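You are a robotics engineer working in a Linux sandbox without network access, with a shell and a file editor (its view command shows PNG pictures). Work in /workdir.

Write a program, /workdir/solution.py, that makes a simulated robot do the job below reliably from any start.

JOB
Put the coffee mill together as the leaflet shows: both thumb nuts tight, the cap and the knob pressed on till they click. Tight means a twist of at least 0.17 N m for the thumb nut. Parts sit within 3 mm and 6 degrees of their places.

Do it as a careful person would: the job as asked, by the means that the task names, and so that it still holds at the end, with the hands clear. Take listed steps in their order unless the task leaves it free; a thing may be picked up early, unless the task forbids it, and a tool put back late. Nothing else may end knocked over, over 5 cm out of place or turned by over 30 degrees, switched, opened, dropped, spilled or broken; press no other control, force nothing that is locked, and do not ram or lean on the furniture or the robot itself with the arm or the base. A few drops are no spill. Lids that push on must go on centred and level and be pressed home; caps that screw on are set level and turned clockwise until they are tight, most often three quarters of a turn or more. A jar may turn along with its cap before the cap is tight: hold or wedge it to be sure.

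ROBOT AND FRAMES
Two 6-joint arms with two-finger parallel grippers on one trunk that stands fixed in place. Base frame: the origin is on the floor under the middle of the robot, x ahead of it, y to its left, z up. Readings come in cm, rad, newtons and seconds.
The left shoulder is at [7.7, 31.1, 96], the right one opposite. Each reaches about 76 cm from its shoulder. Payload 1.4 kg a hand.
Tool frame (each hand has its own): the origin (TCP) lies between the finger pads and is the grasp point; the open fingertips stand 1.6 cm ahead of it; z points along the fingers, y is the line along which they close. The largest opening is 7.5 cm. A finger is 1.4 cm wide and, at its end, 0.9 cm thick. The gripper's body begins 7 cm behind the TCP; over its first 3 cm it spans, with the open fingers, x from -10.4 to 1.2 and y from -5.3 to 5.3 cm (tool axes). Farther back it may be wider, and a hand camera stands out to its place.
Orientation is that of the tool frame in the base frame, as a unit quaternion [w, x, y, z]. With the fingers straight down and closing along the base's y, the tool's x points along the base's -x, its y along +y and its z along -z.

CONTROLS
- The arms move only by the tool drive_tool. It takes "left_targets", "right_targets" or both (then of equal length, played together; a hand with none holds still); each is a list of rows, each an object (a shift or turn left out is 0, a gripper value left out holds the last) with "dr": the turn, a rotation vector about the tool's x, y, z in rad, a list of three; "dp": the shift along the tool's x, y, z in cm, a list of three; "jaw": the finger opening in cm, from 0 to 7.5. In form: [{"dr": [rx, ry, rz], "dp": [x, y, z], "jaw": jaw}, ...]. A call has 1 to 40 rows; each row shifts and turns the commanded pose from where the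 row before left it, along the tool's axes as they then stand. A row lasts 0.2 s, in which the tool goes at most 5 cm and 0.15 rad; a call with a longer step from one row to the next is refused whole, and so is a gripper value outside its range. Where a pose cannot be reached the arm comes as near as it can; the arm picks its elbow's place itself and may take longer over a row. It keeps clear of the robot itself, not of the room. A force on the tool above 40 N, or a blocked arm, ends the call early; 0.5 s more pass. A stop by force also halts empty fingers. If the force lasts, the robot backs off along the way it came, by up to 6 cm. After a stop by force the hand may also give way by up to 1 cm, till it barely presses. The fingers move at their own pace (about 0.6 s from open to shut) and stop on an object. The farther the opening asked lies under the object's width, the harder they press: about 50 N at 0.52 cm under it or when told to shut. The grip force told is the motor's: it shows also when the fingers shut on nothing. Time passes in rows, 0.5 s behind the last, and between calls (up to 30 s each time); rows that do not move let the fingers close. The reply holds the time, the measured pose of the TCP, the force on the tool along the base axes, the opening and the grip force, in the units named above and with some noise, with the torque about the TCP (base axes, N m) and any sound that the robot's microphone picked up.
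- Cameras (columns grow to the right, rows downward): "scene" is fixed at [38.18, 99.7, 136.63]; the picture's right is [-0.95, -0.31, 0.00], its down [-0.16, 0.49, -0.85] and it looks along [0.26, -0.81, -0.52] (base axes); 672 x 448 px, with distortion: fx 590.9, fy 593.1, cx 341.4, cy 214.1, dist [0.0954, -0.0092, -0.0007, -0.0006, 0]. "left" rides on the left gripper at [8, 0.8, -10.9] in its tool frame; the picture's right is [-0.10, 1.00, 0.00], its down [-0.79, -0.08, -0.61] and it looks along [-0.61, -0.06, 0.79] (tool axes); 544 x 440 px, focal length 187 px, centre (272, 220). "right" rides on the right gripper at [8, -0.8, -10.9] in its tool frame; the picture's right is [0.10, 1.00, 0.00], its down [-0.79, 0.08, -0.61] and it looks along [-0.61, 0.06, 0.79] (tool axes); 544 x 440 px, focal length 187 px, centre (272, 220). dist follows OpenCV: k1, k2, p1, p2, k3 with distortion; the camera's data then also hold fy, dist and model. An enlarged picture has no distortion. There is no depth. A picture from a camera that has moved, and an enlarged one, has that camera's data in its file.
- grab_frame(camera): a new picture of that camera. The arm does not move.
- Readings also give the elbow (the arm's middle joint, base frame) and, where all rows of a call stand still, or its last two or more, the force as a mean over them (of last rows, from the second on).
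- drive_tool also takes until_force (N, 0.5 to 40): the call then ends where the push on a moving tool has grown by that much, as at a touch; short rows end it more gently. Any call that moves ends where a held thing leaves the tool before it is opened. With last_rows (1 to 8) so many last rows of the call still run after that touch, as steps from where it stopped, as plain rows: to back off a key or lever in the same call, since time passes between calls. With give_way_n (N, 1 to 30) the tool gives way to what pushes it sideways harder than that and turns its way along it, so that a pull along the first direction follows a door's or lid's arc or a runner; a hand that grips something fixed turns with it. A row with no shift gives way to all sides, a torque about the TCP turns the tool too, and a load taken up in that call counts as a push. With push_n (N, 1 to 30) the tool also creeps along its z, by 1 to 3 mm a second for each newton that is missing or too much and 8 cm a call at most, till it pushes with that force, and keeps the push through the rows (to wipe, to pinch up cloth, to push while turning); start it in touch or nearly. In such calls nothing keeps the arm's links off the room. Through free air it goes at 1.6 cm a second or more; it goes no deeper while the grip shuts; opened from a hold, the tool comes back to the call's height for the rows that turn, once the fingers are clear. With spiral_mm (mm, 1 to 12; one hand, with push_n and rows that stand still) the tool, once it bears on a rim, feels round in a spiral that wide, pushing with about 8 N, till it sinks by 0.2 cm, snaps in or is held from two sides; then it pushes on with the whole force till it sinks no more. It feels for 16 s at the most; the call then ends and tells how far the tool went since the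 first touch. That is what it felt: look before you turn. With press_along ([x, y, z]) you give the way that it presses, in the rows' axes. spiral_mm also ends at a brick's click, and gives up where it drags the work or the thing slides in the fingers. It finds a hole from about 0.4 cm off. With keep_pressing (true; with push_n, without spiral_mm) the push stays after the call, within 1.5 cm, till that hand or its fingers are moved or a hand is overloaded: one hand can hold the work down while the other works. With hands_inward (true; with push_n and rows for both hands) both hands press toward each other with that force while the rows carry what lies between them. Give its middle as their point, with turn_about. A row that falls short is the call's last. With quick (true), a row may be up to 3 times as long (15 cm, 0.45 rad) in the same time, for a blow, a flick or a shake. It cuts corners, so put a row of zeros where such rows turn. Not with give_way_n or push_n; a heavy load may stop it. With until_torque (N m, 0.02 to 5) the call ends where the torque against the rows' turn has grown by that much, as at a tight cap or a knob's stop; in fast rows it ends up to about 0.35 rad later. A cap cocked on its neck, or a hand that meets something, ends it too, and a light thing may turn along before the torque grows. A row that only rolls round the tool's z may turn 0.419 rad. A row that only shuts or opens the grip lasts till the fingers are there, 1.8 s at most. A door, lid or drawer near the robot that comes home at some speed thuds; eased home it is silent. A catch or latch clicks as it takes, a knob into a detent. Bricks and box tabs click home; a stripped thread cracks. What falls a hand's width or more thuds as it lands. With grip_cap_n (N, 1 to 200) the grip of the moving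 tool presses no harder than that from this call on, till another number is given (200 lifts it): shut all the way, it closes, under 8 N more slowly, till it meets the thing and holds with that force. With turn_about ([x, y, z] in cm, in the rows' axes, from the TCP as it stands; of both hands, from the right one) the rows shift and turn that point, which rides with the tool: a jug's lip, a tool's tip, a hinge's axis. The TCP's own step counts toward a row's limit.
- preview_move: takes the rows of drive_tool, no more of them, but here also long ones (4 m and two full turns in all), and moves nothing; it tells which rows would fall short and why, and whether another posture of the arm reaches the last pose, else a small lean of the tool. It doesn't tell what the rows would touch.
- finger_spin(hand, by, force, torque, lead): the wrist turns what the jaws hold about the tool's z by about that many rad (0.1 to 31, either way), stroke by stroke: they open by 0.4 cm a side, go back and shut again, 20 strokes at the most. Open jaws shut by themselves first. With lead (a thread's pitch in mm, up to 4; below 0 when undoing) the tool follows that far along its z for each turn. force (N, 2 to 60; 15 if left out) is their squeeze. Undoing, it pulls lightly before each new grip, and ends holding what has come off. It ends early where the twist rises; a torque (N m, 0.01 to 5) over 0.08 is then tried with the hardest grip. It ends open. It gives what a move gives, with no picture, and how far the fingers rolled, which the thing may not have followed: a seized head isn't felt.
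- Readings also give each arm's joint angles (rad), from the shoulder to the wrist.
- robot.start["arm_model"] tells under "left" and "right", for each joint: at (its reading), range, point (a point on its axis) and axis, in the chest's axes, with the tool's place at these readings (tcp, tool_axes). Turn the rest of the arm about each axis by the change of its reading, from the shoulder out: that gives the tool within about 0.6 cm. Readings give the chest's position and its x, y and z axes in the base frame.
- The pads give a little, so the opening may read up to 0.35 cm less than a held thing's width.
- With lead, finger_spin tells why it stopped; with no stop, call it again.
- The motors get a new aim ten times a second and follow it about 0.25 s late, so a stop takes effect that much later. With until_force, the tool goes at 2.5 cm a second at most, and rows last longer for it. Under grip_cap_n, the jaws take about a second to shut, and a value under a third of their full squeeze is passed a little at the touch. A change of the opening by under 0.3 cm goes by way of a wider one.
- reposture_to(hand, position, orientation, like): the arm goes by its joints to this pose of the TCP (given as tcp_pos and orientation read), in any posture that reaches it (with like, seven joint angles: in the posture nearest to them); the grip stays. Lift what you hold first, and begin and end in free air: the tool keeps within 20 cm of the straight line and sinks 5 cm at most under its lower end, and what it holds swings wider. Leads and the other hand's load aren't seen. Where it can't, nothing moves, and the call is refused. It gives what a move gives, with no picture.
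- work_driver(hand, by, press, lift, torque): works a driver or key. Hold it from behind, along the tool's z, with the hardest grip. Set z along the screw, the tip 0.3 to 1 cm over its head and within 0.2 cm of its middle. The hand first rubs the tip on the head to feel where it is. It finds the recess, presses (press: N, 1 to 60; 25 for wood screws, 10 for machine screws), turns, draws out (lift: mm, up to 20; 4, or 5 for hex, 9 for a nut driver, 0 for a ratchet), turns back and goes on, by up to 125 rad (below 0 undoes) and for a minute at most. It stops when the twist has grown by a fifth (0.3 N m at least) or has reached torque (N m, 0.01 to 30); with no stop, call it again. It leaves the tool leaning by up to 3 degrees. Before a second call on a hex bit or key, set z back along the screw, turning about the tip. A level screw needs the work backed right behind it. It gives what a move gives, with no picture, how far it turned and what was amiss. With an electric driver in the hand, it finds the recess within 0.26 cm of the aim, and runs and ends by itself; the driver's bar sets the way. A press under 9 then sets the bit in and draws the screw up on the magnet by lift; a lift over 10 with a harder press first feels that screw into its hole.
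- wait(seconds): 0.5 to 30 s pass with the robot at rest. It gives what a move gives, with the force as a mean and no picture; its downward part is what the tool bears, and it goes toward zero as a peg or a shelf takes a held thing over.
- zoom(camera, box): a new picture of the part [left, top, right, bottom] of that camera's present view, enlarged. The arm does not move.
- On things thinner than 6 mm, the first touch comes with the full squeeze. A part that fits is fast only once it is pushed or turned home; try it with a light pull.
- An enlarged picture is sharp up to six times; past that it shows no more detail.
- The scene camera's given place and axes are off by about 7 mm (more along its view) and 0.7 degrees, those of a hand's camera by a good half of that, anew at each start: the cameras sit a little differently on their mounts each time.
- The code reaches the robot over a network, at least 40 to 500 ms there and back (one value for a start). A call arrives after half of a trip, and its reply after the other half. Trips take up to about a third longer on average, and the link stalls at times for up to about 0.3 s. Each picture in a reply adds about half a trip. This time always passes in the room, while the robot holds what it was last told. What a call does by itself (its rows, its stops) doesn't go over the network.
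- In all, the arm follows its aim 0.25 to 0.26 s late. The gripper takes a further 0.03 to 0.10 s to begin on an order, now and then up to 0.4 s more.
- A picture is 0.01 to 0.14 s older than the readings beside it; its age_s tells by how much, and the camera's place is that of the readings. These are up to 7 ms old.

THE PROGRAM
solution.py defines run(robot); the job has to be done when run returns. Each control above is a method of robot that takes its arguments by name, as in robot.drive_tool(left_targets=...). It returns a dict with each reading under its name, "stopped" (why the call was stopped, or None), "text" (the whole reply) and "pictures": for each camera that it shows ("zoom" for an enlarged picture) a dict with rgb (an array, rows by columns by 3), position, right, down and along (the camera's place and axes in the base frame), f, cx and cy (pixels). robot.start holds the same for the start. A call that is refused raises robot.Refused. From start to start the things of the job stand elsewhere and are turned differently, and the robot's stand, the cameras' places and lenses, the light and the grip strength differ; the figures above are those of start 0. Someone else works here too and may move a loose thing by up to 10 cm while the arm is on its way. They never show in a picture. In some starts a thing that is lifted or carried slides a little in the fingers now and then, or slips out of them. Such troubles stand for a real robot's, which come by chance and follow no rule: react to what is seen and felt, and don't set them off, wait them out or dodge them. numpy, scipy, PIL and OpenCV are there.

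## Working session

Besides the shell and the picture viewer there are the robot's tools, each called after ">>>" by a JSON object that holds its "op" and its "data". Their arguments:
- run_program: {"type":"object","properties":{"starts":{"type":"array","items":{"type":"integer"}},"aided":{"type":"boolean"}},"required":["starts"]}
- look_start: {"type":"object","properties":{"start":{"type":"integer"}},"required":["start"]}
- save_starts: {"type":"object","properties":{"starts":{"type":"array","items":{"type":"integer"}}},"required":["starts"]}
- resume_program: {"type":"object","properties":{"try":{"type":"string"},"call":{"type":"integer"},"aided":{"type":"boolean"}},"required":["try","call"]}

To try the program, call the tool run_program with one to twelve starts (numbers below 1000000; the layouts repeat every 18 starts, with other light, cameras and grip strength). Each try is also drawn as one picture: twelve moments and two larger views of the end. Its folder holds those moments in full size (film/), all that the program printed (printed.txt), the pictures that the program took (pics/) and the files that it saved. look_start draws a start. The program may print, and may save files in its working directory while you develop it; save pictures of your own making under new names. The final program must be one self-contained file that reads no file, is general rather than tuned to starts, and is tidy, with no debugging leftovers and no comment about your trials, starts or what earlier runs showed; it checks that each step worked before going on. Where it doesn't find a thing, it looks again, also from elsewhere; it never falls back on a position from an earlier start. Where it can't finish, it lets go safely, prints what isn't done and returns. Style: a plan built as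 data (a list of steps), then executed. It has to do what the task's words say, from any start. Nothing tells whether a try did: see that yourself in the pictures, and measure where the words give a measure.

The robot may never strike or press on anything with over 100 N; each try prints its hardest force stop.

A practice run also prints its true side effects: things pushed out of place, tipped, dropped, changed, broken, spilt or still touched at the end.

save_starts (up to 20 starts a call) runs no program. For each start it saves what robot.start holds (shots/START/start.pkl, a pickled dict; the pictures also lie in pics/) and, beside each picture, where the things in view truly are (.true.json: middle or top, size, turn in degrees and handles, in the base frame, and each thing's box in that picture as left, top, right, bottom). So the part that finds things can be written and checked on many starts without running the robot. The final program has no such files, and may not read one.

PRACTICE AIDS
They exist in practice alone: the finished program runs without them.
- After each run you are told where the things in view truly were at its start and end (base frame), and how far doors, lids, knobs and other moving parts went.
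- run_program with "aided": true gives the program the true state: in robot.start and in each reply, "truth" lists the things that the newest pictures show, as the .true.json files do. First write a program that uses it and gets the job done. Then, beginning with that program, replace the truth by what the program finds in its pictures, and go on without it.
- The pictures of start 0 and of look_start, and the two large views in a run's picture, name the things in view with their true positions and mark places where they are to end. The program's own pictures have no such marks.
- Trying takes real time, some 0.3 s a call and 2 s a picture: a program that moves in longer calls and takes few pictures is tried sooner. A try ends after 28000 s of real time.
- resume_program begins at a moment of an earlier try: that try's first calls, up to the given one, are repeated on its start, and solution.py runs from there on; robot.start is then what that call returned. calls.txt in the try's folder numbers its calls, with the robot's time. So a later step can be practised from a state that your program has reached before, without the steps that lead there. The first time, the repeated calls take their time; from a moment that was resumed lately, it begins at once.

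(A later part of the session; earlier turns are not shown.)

```bash
cd /workdir && cat src/d_arm.py
```

```text
# ---------------------------------------------------------------- the arms

JOINTS = [0, 1, 3, 4, 5, 6]
TRAIL = np.array([0.28, 0.82, 0.61, 0.55, 0.38, 0.38]) * DEG   # by friction, each joint stays this far behind its aim
SCATTER = np.array([0.08, 0.2, 0.2, 0.2, 0.15, 0.15]) * DEG     # and comes to rest about this far off
STIFFNESS = np.array([80.0, 80.0, 80.0, 10.0, 10.0, 10.0])      # N m per rad
ELBOW_STRAIGHT, ELBOW_STEADY = 0.24, 0.9    # an arm that is stretched farther than the second angle sways


class Trouble(Exception):
    """A step did not go as planned."""


class Slipped(Trouble):
    """What the fingers held has left them."""


class Caught(Exception):
    """A hand does not come free, so that any further move would drag things along."""


FAULTS = Trouble, ArithmeticError, LookupError, StopIteration, ValueError


def gap_between(T, target, point=None):
    """The shift of a point riding on T and the turn, both in base axes, that bring T to the target."""
    point = T[:3, 3] if point is None else point
    return np.r_[apply(target @ inv(T), point) - point, rotvec(target[:3, :3] @ T[:3, :3].T)]


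def blend(a, b, share):
    gap = share * gap_between(a, b)
    return pose(a[:3, 3] + gap[:3], rot(gap[3:]) @ a[:3, :3])


def eased(count):
    """Shares of a way, one for each row, that start and end slowly."""
    shares = np.arange(1, count + 1) / count
    return shares - 0.6 * np.sin(2 * math.pi * shares) / (2 * math.pi)


def size_of(gap, lever=20.0):
    return max(norm(gap[:3]), lever * norm(gap[3:]))


class Linkage:
    """The arm's kinematics as its motors tell them."""

    def __init__(self, model, chest):
        self.zero = np.array(model["at"])[JOINTS]
        self.limits = np.array(model["range"])[JOINTS].T
        self.limits[0, 2] = ELBOW_STRAIGHT + 0.15
        self.pivots = np.array(model["point"])[JOINTS] + chest
        self.axes = np.array([unit(model["axis"][k]) for k in JOINTS])
        self.tool = pose(np.add(model["tcp"], chest), Rotation.from_matrix(np.transpose(model["tool_axes"])).as_matrix())

    def unfold(self, q):
        """The tool's pose, and the pivots and axes of the joints."""
        T, pivots, axes = np.eye(4), [], []
        for pivot, axis, angle in zip(self.pivots, self.axes, q - self.zero):
            pivots.append(T[:3, :3] @ pivot + T[:3, 3])
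            axes.append(T[:3, :3] @ axis)
            R = rot(axis * angle)
            T = T @ pose(pivot - R @ pivot, R)
        return T @ self.tool, np.array(pivots), np.array(axes)

    def forward(self, q):
        """The tool's pose, and its Jacobian about the TCP in base axes."""
        T, pivots, axes = self.unfold(q)
        return T, np.c_[np.cross(axes, T[:3, 3] - pivots), axes].T

    def skeleton(self, q):
        """Points along the middle of the forearm, the hand and its camera."""
        T, pivots, _ = self.unfold(q)
        hand = apply(T, [(-4.4, 0, z) for z in (-24, -19, -14, -9)] + [(-1, 0, -3), (1, 0, -11), (6, 0, -12)])
        return np.vstack([np.linspace(pivots[2], pivots[3], 7), hand])

    def ease(self, q):
        """The least angle that a joint has left before its limit."""
        return float(min((q - self.limits[0]).min(), (self.limits[1] - q).min()))


class Calibration:
    """Learns from pictures how the tool's true pose differs from the one that the motors tell.

    A Kalman filter over the arm's footing, its joints' offsets and play, the tool's seat, and a local rest that fades.
    """

    PIVOT = np.array([45.0, 0.0, 85.0])
    LOCAL = np.r_[[0.12] * 3, [0.17 * DEG] * 3]

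    def __init__(self, linkage):
        self.linkage = linkage
        self.state = np.zeros(30)
        self.covariance = np.diag(np.r_[2, 2, 1, np.array([0.7, 1.2, 3, 0.5, 1, 1.5, 2.3, 1.5, 2.8]) * DEG,
                                        np.array([0.05, 0.15, 0.1, 0.1, 0.05, 0.05]) * DEG,
                                        [0.25] * 3, [0.4 * DEG] * 3, self.LOCAL] ** 2)

    def predict(self, q, slack=0.0):
        footing, offsets, play, seat, local = self.state.reshape(5, 6)
        T, J = self.linkage.forward(q + offsets + play * slack)
        T = shifted(turned(T @ from_twist(seat), footing[3:], self.PIVOT), footing[:3] + local[:3])
        return turned(T, local[3:], T[:3, 3]), J

    def features(self, q, slack):
        """How the tool's pose, along its own axes, depends on the state."""
        T, J = self.predict(q, slack)
        footing, back = np.eye(6), np.kron(np.eye(2), T[:3, :3].T)
        footing[:3, 3:] = np.cross(np.eye(3), T[:3, 3] - self.PIVOT).T
        return np.hstack([back @ footing, back @ J, back @ (J * slack), np.eye(6), back])

    def doubt(self, q, slack):
        F = self.features(q, slack)
        return F @ self.covariance @ F.T + np.linalg.inv(spread(0.02, 0.04))

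    def fade(self, distance):
        keep = np.r_[np.ones(24), np.full(6, math.exp(-distance / 25))]
        self.state *= keep
        self.covariance = self.covariance * np.outer(keep, keep) + np.diag((1 - keep ** 2) * np.r_[np.zeros(24), self.LOCAL] ** 2)

    def learn(self, q, slack, seen, covariance):
        doubt = self.doubt(q, slack)
        gain = self.covariance @ self.features(q, slack).T @ np.linalg.inv(doubt)
        self.covariance = self.covariance - gain @ (doubt - covariance) @ gain.T
        for _ in range(2):
            self.state += gain @ to_twist(inv(self.predict(q, slack)[0]) @ seen)


class Arm:
    """One arm with its hand and camera. All poses that it takes and tells are true ones, not those of the motors."""

    def __init__(self, robot, side):
        self.robot, self.side, self.other, self.held = robot, side, None, None
        start = robot.start
        self.linkage = Linkage(start["arm_model"][side], np.array(start["chest position"]))
        self.calibration = Calibration(self.linkage)
        self.base = self.linkage.pivots[0]
        self.tool = Body(side + " tool")
        self.fingers = Body(side + " fingers", parent=self.tool)
        self.palm = Body(side + " palm", PALM, parent=self.tool)
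        self.q = self.aim = np.array(start[side + "_joint angles"])[JOINTS]
        self.sag, self.trail, self.jaw = np.zeros(6), TRAIL.copy(), None
        self.run = math.inf     # the length of the shifts that the motors have summed up since they were told a pose outright
        self.take(start)
        self.aim = self.q.copy()
        view = start["pictures"][side]
        axes = Rotation.from_matrix(np.c_[view["right"], view["down"], view["along"]]).as_matrix()
        self.camera = Body(side + " camera", None, inv(self.linkage.forward(self.q)[0]) @ pose(view["position"], axes), self.tool)
        self.lens = Picture(view, self.camera)

    def take(self, reply):
        q = np.array(reply[self.side + "_joint angles"])[JOINTS]
        T, J = self.linkage.forward(q)
        q = q + J[:3].T @ np.linalg.solve(J[:3] @ J[:3].T + 200 * np.eye(3), reply[self.side + "_tcp_pos"] - T[:3, 3])
        self.calibration.fade(size_of(J @ (q - self.q)))
        self.q = q
        self.force = np.array(reply[self.side + "_wrist_force"])
        self.torque = np.array(reply[self.side + "_ft_torque"])
        jaw = float(np.clip(reply[self.side + "_grip_width"], 0, OPEN))
        if self.jaw is None or abs(jaw - self.jaw) > 0.06:
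            self.jaw, self.fingers.shape = jaw, hand_shape(jaw)
        self.tool.T = self.calibration.predict(q, self.slack)[0]

    @property
    def T(self):
        return self.tool.T

    @property
    def lag(self):
        """How far the joints are behind their aims, beyond what the load explains."""
        return self.aim - self.q - self.give(self.q)

    @property
    def slack(self):
        return np.clip(self.lag / self.trail, -1, 1)

    @property
    def strained(self):
        """Whether some joint is farther behind its aim than friction explains."""
        return bool((np.abs(self.lag) > self.trail + np.array([0.6, 1.0, 1.1, 1.4, 1.0, 1.0]) * DEG).any())

    def azimuth(self, point):
        return math.atan2(point[1] - self.base[1], point[0] - self.base[0])

    def gap_to_other(self, q, other_q=None):
        """Roughly the room between this arm at these joint angles and the other one."""
        theirs = self.other.linkage.skeleton(self.other.q if other_q is None else other_q)
        return float(np.linalg.norm(self.linkage.skeleton(q)[:, None] - theirs, axis=2).min()) - 10

    def prior(self):
        return self.calibration.predict(self.q, self.slack)[0], np.linalg.inv(self.calibration.doubt(self.q, self.slack))

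    def learn(self, fit):
        self.calibration.learn(self.q, self.slack, self.T, np.linalg.inv(fit.information(self.tool)))
        self.tool.T = self.calibration.predict(self.q, self.slack)[0]

    def joints_for(self, target, q=None):
        """The joint angles that put the tool at the target, or None."""
        q = np.array([-self.azimuth(target[:3, 3]), 0.6, 1.3, 0.7, 1.57, 0]) if q is None else q
        weights, last = np.array([1, 1, 1, 20, 20, 20.0]), np.inf
        for _ in range(30):
            T, J = self.calibration.predict(q)
            gap, J = weights * gap_between(T, target), weights[:, None] * J
            if norm(gap) < 0.005:
                return q
            if norm(gap) > 0.995 * last:
                break
            last = norm(gap)
            change = np.linalg.solve(J.T @ J + 0.2 * np.eye(6), J.T @ gap)
            q = np.clip(q + change * min(1, 0.5 / np.abs(change).max()), *self.linkage.limits)
        return None

    def jacobian(self, point=None):
        J = self.calibration.predict(self.q)[1]
        if point is not None:
            J[:3] += np.cross(J[3:].T, point - self.T[:3, 3]).T
        return J

    def play(self, aims, jaw=None, jaw_first=False, **options):
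        """Gives the motors these joint aims, one a row, and the fingers an opening: meanwhile, or first."""
        rows = [{"dp": [0, 0, 0]}] if jaw_first or not aims else []
        before, here = self.aim, self.linkage.forward(self.aim)[0]
        for aim in aims:
            there, first = self.linkage.forward(aim)[0], here
            length = size_of(gap_between(here, there), 33)
            count, self.run = int(length / 4.8) + 1, self.run + length + 0.5
            for k in range(count):
                step = blend(first, there, (k + 1) / count)
                twist = to_twist(inv(here) @ step)
                rows.append({"dp": twist[:3].tolist(), "dr": twist[3:].tolist()})
                here = step
            self.aim = aim
        if jaw is not None:
            rows[0]["jaw"] = float(np.clip(jaw, 0, OPEN))
        for first in range(0, len(rows), 40):
            try:
                reply = self.robot.drive_tool(**{self.side + "_targets": rows[first:first + 40]}, **options)
            except self.robot.Refused as refusal:
                self.aim = before
                raise Trouble(f"a move of the {self.side} arm was refused: {refusal}") from refusal
            self.take(reply)
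            self.other.take(reply)
            if self.held and re.search(r"heard:.*(snap|click)", reply["text"]):
                self.held.clicked = True
            stop = reply["stopped"] or next((line for line in reply["text"].splitlines() if "out of reach" in line), "")
            if stop:
                self.aim, self.run = self.q.copy(), math.inf
            if "left the tool" in stop or (self.held and self.jaw < 0.35 * self.held.kind.width):
                raise Slipped(f"the part slipped out of the {self.side} hand")
            if stop:
                raise Trouble(f"the {self.side} arm stopped: {stop}")
        return reply

    def resync(self):
        """In free air, tells the motors outright to stay where they are, since a long sum of shifts drifts from its aim."""
        aim = self.q + self.give(self.q)
        if self.run > 90 and self.linkage.ease(aim) > 0.1:
            T = self.linkage.forward(aim)[0]
            with contextlib.suppress(self.robot.Refused):
                reply = self.robot.reposture_to(hand=self.side, position=T[:3, 3].tolist(), like=np.insert(aim, 2, 0).tolist(),
                                                orientation=np.roll(Rotation.from_matrix(T[:3, :3]).as_quat(), 1).tolist())
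                self.aim, self.run = aim, 0.0
                self.take(reply)

    def follow(self, poses, jaw=None, free=True, push=(0, 0, 0), **options):
        """Passes through the poses, aiming ahead of each joint by what holds it back.

        free: it touches nothing, so that its lag tells its friction; push: a force (N, base axes) that it is to exert.
        """
        lead = self.slack
        if free:
            self.resync()
        aims, q, mark, way = [], self.q, self.q, np.zeros(6)
        for target in poses:
            q = self.joints_for(target, q)
            if q is None:
                raise Trouble(f"the {self.side} arm does not reach that far")
            moved = np.abs(q - mark) > 0.6 * SCATTER
            way, mark = np.where(moved, np.sign(q - mark), way), np.where(moved, q, mark)
            aims.append(q + self.give(q, push) + np.where(way, way, lead) * self.trail)
        reply = self.play(aims, jaw, **options)
        if free:
            surprise = np.clip(np.abs(way) * self.lag - way * self.trail, -2 * SCATTER, 2 * SCATTER)
            self.sag += 0.07 * surprise
            self.trail = np.clip(self.trail + 0.05 * way * surprise, 0.6 * TRAIL, 1.6 * TRAIL)
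        return reply

    def give(self, q, push=(0, 0, 0)):
        """How far the soft joints give way when the fingertips bear their load and exert a force."""
        force = np.add(push, UP * (self.held.kind.weight if self.held else 0.0))
        if not force.any():
            return self.sag
        T, J = self.calibration.predict(q)
        return self.sag + J.T @ np.r_[force, np.cross(T[:3, :3] @ (0, 0, 1.0), force)] / 100 / STIFFNESS

    def twist(self, point):
        """The torque (N m) on the tool about the vertical through a point."""
        return float(self.torque[2] + np.cross(self.T[:3, 3] - point, self.force)[2] / 100)

    def relax(self):
        """Stops pushing."""
        self.play([self.q + self.give(self.q)])

    def move(self, *waypoints, step=3.0, jaw=None, free=True):
        """Straight from waypoint to waypoint, by about a step (cm) a row, easing in and out."""
        poses = []
        for a, b in zip((self.T,) + waypoints, waypoints):
            poses += [blend(a, b, share) for share in eased(int(1.3 * size_of(gap_between(a, b)) / step) + 1)]
        return self.follow(poses, jaw, free)

    def settle(self, target, side, ahead, turn, point, way=UP, tries=8):
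        """Nudges the fewest joints till a point on the tool is at its target; tells how many tolerances it is still off.

        It may stay off by side across the way and by ahead along it (cm), and by a turn (degrees).
        """
        riding, weights = apply(inv(self.T), point), np.eye(6) / (turn * DEG)
        weights[:3, :3] = np.eye(3) / side + np.outer(way, way) * (1 / ahead - 1 / side)
        for attempt in range(tries + 1):
            point = apply(self.T, riding)
            gap = weights @ gap_between(self.T, target, point)
            miss = max(norm(gap[:3] - way * (gap[:3] @ way)), abs(gap[:3] @ way), norm(gap[3:]))
            if miss < 1 or attempt == tries or (attempt and self.strained):
                return miss
            J = weights @ self.jacobian(point)
            noise, options = ((J * SCATTER) ** 2).sum(0), []
            for chosen in np.array(list(itertools.product((False, True), repeat=6))[1:]):
                change = np.zeros(6)
                change[chosen] = np.linalg.solve(J[:, chosen].T @ J[:, chosen] + np.eye(chosen.sum()) * 100, J[:, chosen].T @ gap)
                options.append((norm(gap - J @ change) ** 2 + 0.5 * noise[chosen].sum() + 0.03 * chosen.sum(), change))
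            self.nudge(min(options, key=lambda option: option[0])[1])

    def nudge(self, change):
        """Moves some joints by small angles and leaves the others stuck where they are."""
        way = np.sign(change)
        lead = way * np.clip(way * self.lag, 0.85 * self.trail, self.trail + 3 * SCATTER)
        idle = np.clip(self.lag, -0.75 * self.trail, 0.75 * self.trail)
        return self.play([self.q + self.give(self.q) + np.where(way, change + lead, idle)])

    def brace(self, target):
        """Takes up the joints' friction in the directions toward a target, so that they will all start together."""
        q = self.joints_for(target, self.q)
        if q is not None:
            way = np.sign(q - self.q) * (np.abs(q - self.q) > 0.6 * SCATTER)
            self.play([np.where(way, self.q + self.give(self.q) + 0.75 * way * self.trail, self.aim)])

    def dip(self, target, point, way, gap=0.65, depth=0.4):
        """Lowers a point on the tool through its target by the shoulder alone, which keeps it exactly on one arc.

        Tells whether it could be lined up for that.
        """
        riding = apply(inv(self.T), point)
        rate = self.jacobian(point)[:, 1]
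        per_cm, mark = 1 / (rate[:3] @ way), apply(target, riding)
        above = shifted(turned(target, -gap * per_cm * rate[3:], mark), -gap * per_cm * rate[:3])
        if self.settle(above, 0.06, 0.3, 1.2, point, unit(per_cm * rate[:3])) > 4:
            return False
        self.nudge(np.eye(6)[1] * per_cm * max(0.1, depth + (mark - apply(self.T, riding)) @ way))
        return True

    def open(self, width=OPEN):
        self.play([], width)

    def shut(self, force):
        self.play([], 0, grip_cap_n=force)
        return self.jaw

    def picture(self, point=None, radius=0.0):
        """The camera's whole view, or an enlargement of what lies within a radius of a point."""
        if point is None:
            return Picture(self.robot.grab_frame(camera=self.side)["pictures"][self.side], self.camera)
        local, size = apply(inv(self.camera.world), point), self.lens.size
        half = size / 2 * np.clip(2 * self.lens.f * radius / max(local[2], 1.0) / size[1], 1 / 6, 1)
        middle = np.clip(self.lens.pixels(local), half, size - half)
        reply = self.robot.zoom(camera=self.side, box=np.r_[middle - half, middle + half].tolist())
        return Picture(reply["pictures"]["zoom"], self.camera)
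```

```bash
cd /workdir && cat src/f_bench.py src/g_room.py src/h_scout.py
```

```text
# ---------------------------------------------------------------- what is known about the work bench

GOOD_MATCH, FAIR_MATCH = 0.68, 0.55
COLOUR_TOLERANCE = 0.3


class Part(Body):
    def __init__(self, kind, T):
        super().__init__(kind.name, kind.shape, T)
        self.kind = kind
        self.seat = None    # the seat that it is in, or on its way into
        self.seen_from = T[:3, 3] + UP
        self.clicked = False


class Bench:
    """The mill, the trays and the parts, as the hand cameras have seen them."""

    def __init__(self, robot):
        self.left, self.right = self.arms = Arm(robot, "left"), Arm(robot, "right")
        self.left.other, self.right.other = self.right, self.left
        self.mill, self.trays, self.parts, self.stands = None, [], [], []

    @property
    def solids(self):
        return [self.mill] * bool(self.mill) + self.parts + self.stands

    @property
    def screens(self):
        """Everything that may hide something from a camera."""
        return self.solids + [body for arm in self.arms for body in (arm.fingers, arm.palm)]

    def on_floor(self, spots):
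        """The spots moved up or down on to the tray or table beneath them."""
        spots = np.array(spots, float).reshape(-1, 3)
        spots[:, 2] = TABLE
        for tray in self.trays:
            spots[(np.abs(apply(inv(tray.world), spots)) < TRAY.high)[:, :2].all(1), 2] += TRAY_FLOOR
        return spots

    def beside_mill(self, arm):
        return self.mill.place + (0, math.copysign(27, arm.base[1]), 0)

    def place_camera(self, arm):
        """Finds from the sight of its own fingers where a camera sits on its hand."""
        picture, nominal = arm.picture(apply(arm.T, (0, 0, -1.0)), 4.6), arm.camera.T
        shifts = np.vstack([level_grid(UP * z, 1.2, 0.15) for z in np.arange(-1.6, 1.7, 0.2)])
        scores = Outline(picture, arm.fingers, [arm.palm], 120).scores(shifts @ arm.T[:3, :3].T, 0.1)
        arm.camera.T = shifted(nominal, -shifts[np.argmax(scores)])
        fit = Fit([(picture, arm.fingers)], {arm.camera: (nominal, spread([0.4, 0.4, 0.6], 0.3))}, [arm.palm])
        if fit.match(arm.fingers) < FAIR_MATCH:
            arm.camera.T = nominal
            raise Trouble(f"the {arm.side} camera does not make out its fingers")

    def find_mill(self, arm):
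        """Searches the whole view for the mill. The first sight of it fixes the frame for both arms."""
        picture, prior, screens = arm.picture(), arm.prior(), [arm.fingers, arm.palm]
        spots = level_grid((arm.base[0] + 48, 0, TABLE), 36, 0.6)
        spots = spots[picture.inside(picture.project(spots), 30) & (np.abs(spots[:, 0] - arm.base[0] - 48) < 22)]
        probe = Body("mill", MILL)

        def attempt():
            priors = {arm.tool: prior, probe: (probe.T, spread([5, 5, 0.01], [0.01, 0.01, 10]))}
            for width in (1.6, 0.5):
                fit = Fit([(picture, probe)], priors, screens, width)
            return fit.match(probe), fit

        if best_of(probe, search(picture, MILL, spots, yaws(-90, 110, 8), 0.7, screens, 8), attempt, [arm.tool])[0] < 0.62:
            arm.tool.T = prior[0]
            raise Trouble("the mill is not to be seen")
        self.mill = self.mill or Body("mill", MILL, pose(probe.place, yaw_of(probe.T)))
        arm.tool.T = self.mill.T @ inv(probe.T) @ arm.T
        arm.learn(Fit([(picture, self.mill), (arm.picture(self.mill.place + 5 * UP, 10), self.mill)], {arm.tool: prior}, screens))

    def orient(self, arm):
        """Takes a picture and learns from the mill and the trays in it where the hand truly is, and if the mill has shifted."""
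        picture, prior, mill = arm.picture(), arm.prior(), self.mill.T
        marks, doubt = [self.mill] + self.trays, np.linalg.inv(prior[1])
        width = float(np.clip(2 * math.sqrt(doubt[:3, :3].trace() + 400 * doubt[3:, 3:].trace()), 0.5, 2.0))
        rng, results = np.random.default_rng(0), []

        def attempt(tool, place, band, freedom=1.0):
            arm.tool.T, self.mill.T = tool, place
            priors = {arm.tool: prior, self.mill: (place, spread([0.03 * freedom] * 2 + [1e-4], [1e-4, 1e-4, 0.3 * freedom]))}
            for band in [band] + [0.4] * (band > 0.9 or bool(results)):
                fit = Fit([(picture, mark) for mark in marks], priors, self.screens, band)
            worst = min([fit.match(mark) for mark in marks if sum(map(len, fit.support.get(mark, []))) > 100], default=1)
            results.append((fit.match(*marks) - max(0.0, FAIR_MATCH - worst) - 0.1 * (freedom > 1), fit, arm.T, self.mill.T))
            return results[-1][0]

        guesses = [prior[0] @ from_twist(1.5 * bool(k) * rng.multivariate_normal(np.zeros(6), doubt)) for k in range(12)]
        if not any(attempt(tool, mill, width + 0.1 * k) > GOOD_MATCH for k, tool in enumerate(guesses)) and self.trays:
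            arm.tool.T = prior[0]
            if max(result[0] for result in results) < 0.6:
                turns = yaws(yaw_of(mill) / DEG, 64, 8)
                for place in search(picture, MILL, level_grid(mill[:3, 3], 12, 0.6), turns, 0.7, [arm.fingers, arm.palm], 4):
                    attempt(prior[0], place, 1.6, 40)
        score, fit, arm.tool.T, self.mill.T = max(results, key=lambda result: result[0])
        if score < 0.5:
            arm.tool.T, self.mill.T = prior[0], mill
            raise Trouble(f"the {arm.side} camera does not make out the mill and the trays")
        arm.learn(fit)
        return picture

    def find_tray(self, arm):
        """Searches the arm's side of the mill for a tray."""
        picture = self.orient(arm)
        spots = level_grid(self.beside_mill(arm), 12, 0.5)
        spots = spots[picture.inside(picture.project(spots), 80)]
        tray = Body("tray", TRAY)

        def attempt():
            for width in (1.2, 0.4):
                fit = Fit([(picture, tray), (picture, self.mill)],
                          {arm.tool: arm.prior(), tray: (tray.T, spread([2, 2, 0.01], [0.01, 0.01, 5]))}, self.screens, width)
            arm.tool.T = arm.prior()[0]
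            return fit.match(tray), fit

        if best_of(tray, search(picture, TRAY, spots, yaws(-90, 70, 2.5), 0.5, self.screens, 5), attempt)[0] < 0.62:
            raise Trouble(f"no tray is to be seen on the {arm.side}")
        tray.T = pose((*tray.place[:2], TABLE), yaw_of(tray.T))
        self.trays.append(tray)
        return tray

    def fit_standing(self, part, picture, width):
        """Fits a part that stands upright; tells how well its edges and its colour agree."""
        information = spread([0.6, 0.6, width / 6], [0.1, 2 if part.name == "crank" else 0.1, 10 if part.kind.period else 0.01])
        fit = Fit([(picture, part)], {part: (part.T, information)}, self.screens, width)
        return fit.match(part) - max(0.0, colour_gap(picture, part, self.screens) - COLOUR_TOLERANCE), fit

    def find_part(self, arm, kind, picture, middle, radius):
        """Searches round a place for an upright part not yet known, and checks it in an enlarged picture."""
        shape = kind.shape
        slack = 0.3 if kind.period > 90 else 0.17
        spots = self.on_floor(level_grid(middle, radius, 1.3 * slack))
        if kind.name == "crank":
            spots = np.vstack([spots, spots + UP])
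        uv = picture.project(spots + UP * shape.middle[2])
        keep = picture.inside(uv, 5)
        keep &= kind.colour_gap(hues(picture.smooth[tuple(np.clip(uv, 0, picture.size - 1).astype(int).T[::-1])])) < 2.25 * COLOUR_TOLERANCE
        keep &= picture.near_edge(uv, 0.6 * min(shape.high - shape.low) * picture.f / norm(middle - picture.camera.place))
        for body in self.solids:
            keep &= body.shape.distance(apply(inv(body.world), spots + 0.3 * UP)) > 0.5
        step = min(kind.period, 1.6 * slack / shape.reach / DEG) if kind.period else 1
        turns = yaws(0, kind.period, step) if kind.name not in ("spindle", "cone burr") and kind.period else [np.eye(3)]
        candidates = [Part(kind, T) for T in search(picture, shape, spots[keep], turns, slack, self.screens, 10)]
        candidates = [part for part in candidates if share_in_sight(picture.camera.place, part, self.screens) > 0.55][:6]
        scores = [self.fit_standing(part, picture, 2 * slack)[0] for part in candidates]
        for score, part in sorted(zip(scores, candidates), key=lambda entry: -entry[0])[:3]:
            if score > 0.5 and self.examine(arm, part) > FAIR_MATCH:
                part.seen_from = arm.camera.place
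                self.add(part)
                return part
        return None

    def add(self, part):
        """Notes a part, and with the first sight of the spindle or the crank what it rests on."""
        self.parts.append(part)
        shape = {"spindle": SPINDLE_STAND, "crank": CRANK_RESTS}.get(part.name)
        if shape and not any(stand.shape is shape for stand in self.stands):
            self.stands.append(Body("stand", shape, part.T))

    def examine(self, arm, part, width=0.3):
        """Fits a standing part to an enlarged picture of it."""
        shape = part.shape
        picture = arm.picture(apply(part.world, shape.middle), shape.reach + 0.6)
        first, angles = part.T, (0, 30, -30) if part.name in ("spindle", "cone burr") else (0,)
        score, _ = best_of(part, [first @ pose(turn=angle * DEG) for angle in angles], lambda: self.fit_standing(part, picture, width))
        part.T = min(part.kind.twins(part.T), key=lambda twin: abs(wrap(yaw_of(twin) - yaw_of(first))))
        return score


# ---------------------------------------------------------------- keeping clear of things

@functools.lru_cache(maxsize=None)
def hand_points(jaw):
    """Points on the outside of a hand, the closer together the nearer to its fingertips."""
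    fingers = hand_shape(jaw, FINGER_BULK)
    fine, coarse = fingers.skin(0.5), fingers.skin(1.0)
    return np.vstack([fine[fine[:, 2] > -2], coarse[coarse[:, 2] <= -2], HAND_BULK.skin(1.3)])


def backed(tool, distance):
    return tool @ pose((0, 0, -distance))


def between(a, b, spacing):
    count = int(size_of(gap_between(a, b)) / spacing) + 1
    return [blend(a, b, (k + 1) / count) for k in range(count)]


def shortest_path(nodes, linked):
    """The poses that lead from the first node to the second one in few and short legs, or None."""
    length = np.array([[size_of(gap_between(a, b)) for b in nodes] for a in nodes])
    heap, reached = [(0.0, 0.0, [0])], set()
    while heap:
        _, cost, path = heapq.heappop(heap)
        last = path[-1]
        if last in reached or (len(path) > 1 and not linked(nodes[path[-2]], nodes[last])):
            continue
        if last == 1:
            return [nodes[k] for k in path[1:]]
        reached.add(last)
        for k in set(range(len(nodes))) - reached:
            total = cost + length[last, k] + 4
            heapq.heappush(heap, (total + length[k, 1] + 4 * (k != 1), total, path + [k]))
    return None


@dataclass
class Grasp:
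    """A way to take a part from one pose to another."""

    arm: Arm
    score: float
    hold: np.ndarray    # the tool in the part's frame
    source: np.ndarray  # the part's poses, of all that look the same
    goal: np.ndarray


class Planner(Bench):
    """Chooses grasps and ways for the hands."""

    berth = 8.0     # the room that the arms keep between them

    def obstacles(self, *skipped):
        walls = [Body("tray", TRAY_WALLS, tray.T) for tray in self.trays] + [Body("robot", ROBOT_BODY)]
        return [body for body in self.solids + walls if body not in skipped]

    @staticmethod
    def room(points, poses, obstacles):
        """For the table and each obstacle, and for each pose, how far the points stay from it, up to 3 cm."""
        cloud = np.stack([apply(T, points) for T in poses])
        low, high = cloud.min(1), cloud.max(1)
        room = np.full((len(obstacles) + 1, len(poses)), 3.0)
        room[-1] = np.minimum(low[:, 2] - TABLE, 3)
        for row, body in zip(room, obstacles):
            corners = apply(body.world, list(itertools.product(*zip(body.shape.low, body.shape.high))))
            near, far, back = corners.min(0) - 3, corners.max(0) + 3, inv(body.world)
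            for k in np.flatnonzero((high > near).all(1) & (low < far).all(1)):
                close = cloud[k][((cloud[k] > near) & (cloud[k] < far)).all(1)]
                row[k] = body.shape.distance(apply(back, close)).min(initial=3.0)
        return room

    def comfort(self, arm, poses, jaw, obstacles, bend=0.0):
        """How well the arm can work at all of these tool poses, with its elbow bent so far at least; -inf if it cannot."""
        aside = wrap(heading_of(poses[0]) - arm.azimuth(poses[0][:3, 3]))
        q, ease = None, 0.45
        for T in poses:
            q = arm.joints_for(T, q) if abs(aside) < 85 * DEG else None
            if q is None or q[2] < bend:
                return -math.inf
            ease = min(ease, arm.linkage.ease(q))
        room = self.room(hand_points(round(jaw, 1)), poses, obstacles).min(1)
        if room.min() < 0.1 or ease < 0.08:
            return -math.inf
        return 3 * ease - 0.4 * aside ** 2 - (np.maximum(1.2 - room, 0) ** 2).sum()

    def ways_to_hold(self, part, T, lift, snug=False, bend=0.0):
        """For each way of holding a part that is at T and comes or goes by lift: the comfort and the best pose like T."""
        kind, obstacles, ways = part.kind, self.obstacles(part), {}
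        for arm, heading, tilt in itertools.product(self.arms, kind.headings, kind.tilts):
            hold = kind.hold(heading, tilt)
            options = [(self.comfort(arm, [twin @ hold, shifted(twin @ hold, lift), backed(twin @ hold, 4)],
                                     kind.opening(snug), obstacles, bend), twin) for twin in kind.twins(T)]
            best = max(options, key=lambda option: option[0])
            if best[0] > -math.inf:
                ways[arm, heading, tilt] = best
        return ways

    def stroke(self, arm, place, hold, jaw, obstacles):
        """The widest range of headings, from high to low, through which a hand can swing round a place."""
        middle = arm.azimuth(place)
        best, run, q = [], [], None
        for heading in middle + np.arange(88, -89, -2) * DEG:
            tool = pose(place, heading) @ hold
            q = arm.joints_for(tool, q)
            steady = q is not None and arm.linkage.ease(q) > 0.15 and q[2] > ELBOW_STEADY
            fits = steady and self.room(hand_points(jaw), [tool], obstacles).min() > 0.22
            run = run + [heading] if fits else []
            best = max(best, run, key=len)
        return (best[0], best[-1]) if best else (middle, middle)

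    @staticmethod
    def best_grasp(kind, sources, goals):
        """The best of the ways to hold a part that suit both its source and its goal, or None."""
        grasps = [Grasp(way[0], sources[way][0] + goals[way][0] - 3 * ((way[2] - 33) * DEG) ** 2, kind.hold(*way[1:]),
                        sources[way][1], goals[way][1]) for way in sources if way in goals]
        return max(grasps, key=lambda grasp: grasp.score, default=None)

    def free_spots(self, part):
        """Places on the trays with room for the part and a hand, those that suit both arms first."""
        spots = np.vstack([apply(tray.T, level_grid(UP * TRAY_FLOOR, 15, 1.5)) for tray in self.trays])
        room = np.min([body.shape.distance(apply(inv(body.world), spots)) - 2 for body in self.solids if body is not part], axis=0)
        inner = np.max([(TRAY.high - np.abs(apply(inv(tray.T), spots)))[:, :2].min(1) - 1.3 for tray in self.trays], axis=0)
        spots = spots[np.minimum(room, inner) > min(part.shape.high[:2]) + 0.5]
        far = np.max([np.linalg.norm((spots - arm.base)[:, :2], axis=1) for arm in self.arms], axis=0)
        chosen = []
        for spot in spots[np.argsort(far)]:
            if all(norm(spot - other) > 3.5 for other in chosen):
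                chosen.append(spot)
        return chosen

    def route(self, arm, goal, jaw):
        """Waypoints that take the hand and its load to the goal, with more room the farther they are from both ends."""
        points, other = hand_points(round(jaw, 1)), arm.other
        if arm.held:
            points = np.vstack([points, apply(arm.held.T, arm.held.kind.skin)])
        obstacles = self.obstacles(arm.held) + [other.fingers, Body("hand", HAND_BULK, other.T)]
        apart = min(arm.gap_to_other(arm.q) - 0.5, self.berth - 2)
        ends = [(T[:3, 3], self.room(points, [T], obstacles).min()) for T in (arm.T, goal)]

        def passable(poses, growth):
            places = np.array([T[:3, 3] for T in poses])
            wanted = np.min([room - 0.1 + growth * np.linalg.norm(places - end, axis=1) for end, room in ends], axis=0)
            if (self.room(points, poses, obstacles).min(0) < np.minimum(wanted, 1.3 + 4 * growth)).any():
                return False
            q = None
            return all((q := arm.joints_for(T, q)) is not None and arm.gap_to_other(q) > apart for T in poses[::-3])

        stops = [shifted(T, rise * UP + pull * unit((arm.base - T[:3, 3]) * [1, 1, 0]))
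                 for T in (arm.T, goal) for rise in (0, 4, 9, 15, 22) for pull in (0, 7, 15) if rise or pull]
        stops += [backed(T, back) for T in (arm.T, goal) for back in (5, 10)]
        for growth in (0.3, 0.1, 0.0):
            nodes = [arm.T, goal] + [T for T in stops if passable([T], growth)]
            path = shortest_path(nodes, lambda a, b: passable(between(a, b, 1.5), growth))
            if path:
                return path
        raise Trouble(f"the {arm.side} hand finds no free way")

    def make_way(self, arm, poses):
        """Rests the other hand if it is near where this one is to go."""
        joints = [arm.joints_for(T) for T in poses]
        if any(q is not None and arm.gap_to_other(q) < self.berth for q in joints):
            self.rest(arm.other)

    def travel(self, arm, goal, jaw=None):
        self.make_way(arm, between(arm.T, goal, 8))
        arm.move(*self.route(arm, goal, max(arm.jaw, jaw or 0)), jaw=jaw)

    @staticmethod
    def viewpoint(arm, middle, heading, distance, height, tilt):
        """The tool pose that has the camera at a level distance from a place and a height over the table."""
        eye = np.r_[middle[:2] - distance * np.array([math.cos(heading), math.sin(heading)]), TABLE + height]
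        return finger_pose(arm.camera.T[:3, 3], eye, heading, tilt * DEG)

    def rest(self, arm):
        """Takes a hand out of the way, to its own side."""
        goal = tool_pose((30, 1.4 * arm.base[1], 100), 0, 20 * DEG)
        if size_of(gap_between(arm.T, goal)) > 4:
            arm.move(*self.route(arm, goal, arm.jaw))

    def watch(self, arm, part, work=()):
        """Puts a hand where its camera has a side view of a part on the mill, or of where the other hand is to hold it."""
        other, middle = arm.other, self.mill.place
        busy = [q for T in (other.T, *work) if (q := other.joints_for(T)) is not None]
        tool = work[-1] if work else other.T
        points = apply(tool @ part.T if work else part.world, part.kind.skin)
        screens = [body for body in self.solids if body is not part] + [Body("hand", shape, tool) for shape in (other.fingers.shape, PALM)]
        views = []
        for aside, distance in itertools.product(range(-35, 36, 10), (35, 41, 47)):
            heading = arm.azimuth(middle) + aside * DEG
            view = self.viewpoint(arm, middle, heading, distance, 27, 40)
            seen = len(in_sight(apply(view, arm.camera.T[:3, 3]), points, screens))
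            views.append((seen * (0.3 + abs(math.sin(heading - heading_of(tool)))) / distance, view))
        for _, view in sorted(views, key=lambda entry: -entry[0]):
            if self.comfort(arm, [view], OPEN, self.obstacles()) > -1 and \
                    all(arm.gap_to_other(arm.joints_for(view), q) > self.berth + 1 for q in busy):
                if size_of(gap_between(arm.T, view)) > 4:
                    arm.move(*self.route(arm, view, OPEN), jaw=OPEN)
                    self.orient(arm)
                    arm.learn(Fit([(arm.picture(middle + 6 * UP, 10), self.mill)], {arm.tool: arm.prior()}, self.screens))
                return
        self.rest(arm)


# ---------------------------------------------------------------- looking round

class Scout(Planner):
    """Takes the cameras to where they can find things."""

    def get_bearings(self):
        """Finds the cameras on the hands, then the mill, a tray on each side of it and the parts on the trays."""
        for arm in self.arms:
            side = np.sign(arm.base[1])
            views = [tool_pose((x, side * y, 101), -side * heading * DEG, tilt * DEG)
                     for x, y, heading, tilt in ((36, 22, 15, 25), (32, 26, 30, 32), (33, 15, 0, 32), (38, 32, 45, 25))]
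            self.try_views(arm, views, lambda: (self.place_camera(arm), self.find_mill(arm)))
        for arm in self.arms:
            middle = self.beside_mill(arm)
            views = [self.viewpoint(arm, middle, arm.azimuth(middle) + aside * DEG, distance, 32, 30)
                     for aside, distance in ((0, 30), (25, 32), (-25, 32), (0, 24))]
            self.try_views(arm, views, lambda: self.find_tray(arm))
        self.look_round(lambda: not self.missing(), 6)

    def try_views(self, arm, views, action):
        for attempt, view in enumerate(views, 1):
            try:
                self.travel(arm, view, OPEN)
                return action()
            except Trouble:
                if attempt == len(views):
                    raise

    def missing(self):
        return [kind for kind in KINDS.values() for _ in range(kind.count - sum(part.kind is kind for part in self.parts))]

    def look_over(self, arm, middle, aside):
        """Searches the bench round a place for the parts whose places are not known."""
        view = self.viewpoint(arm, middle, arm.azimuth(middle) + aside * DEG, 28, 31, 30)
        if size_of(gap_between(arm.T, view)) > 6:
            self.travel(arm, view, OPEN)
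        self.orient(arm)
        picture = arm.picture(middle + 3 * UP, 17)
        for kind in self.missing():
            self.find_part(arm, kind, picture, middle, 17)

    def look_round(self, done, count=None):
        """Looks over the trays from several sides, then over the table round them, till done tells that it is enough."""
        places = [(arm, tray.place, aside) for aside in (0, 25, -25) for arm, tray in zip(self.arms, self.trays)]
        places += [(arm, self.mill.place + (ahead, math.copysign(out, arm.base[1]), 0), 0)
                   for ahead, out in ((-10, 8), (-8, 40), (10, 12)) for arm in self.arms]
        for place in places[:count]:
            if done():
                break
            with contextlib.suppress(Trouble):
                self.look_over(*place)

    def find(self, kind):
        """A loose part of the kind, looked for from more and more places if none is known."""
        def loose():
            return [part for part in self.parts if part.kind is kind and not part.seat]

        self.look_round(loose)
        if not loose():
            raise Trouble(f"the {kind.name} is nowhere to be seen")
        return loose()[0]
```

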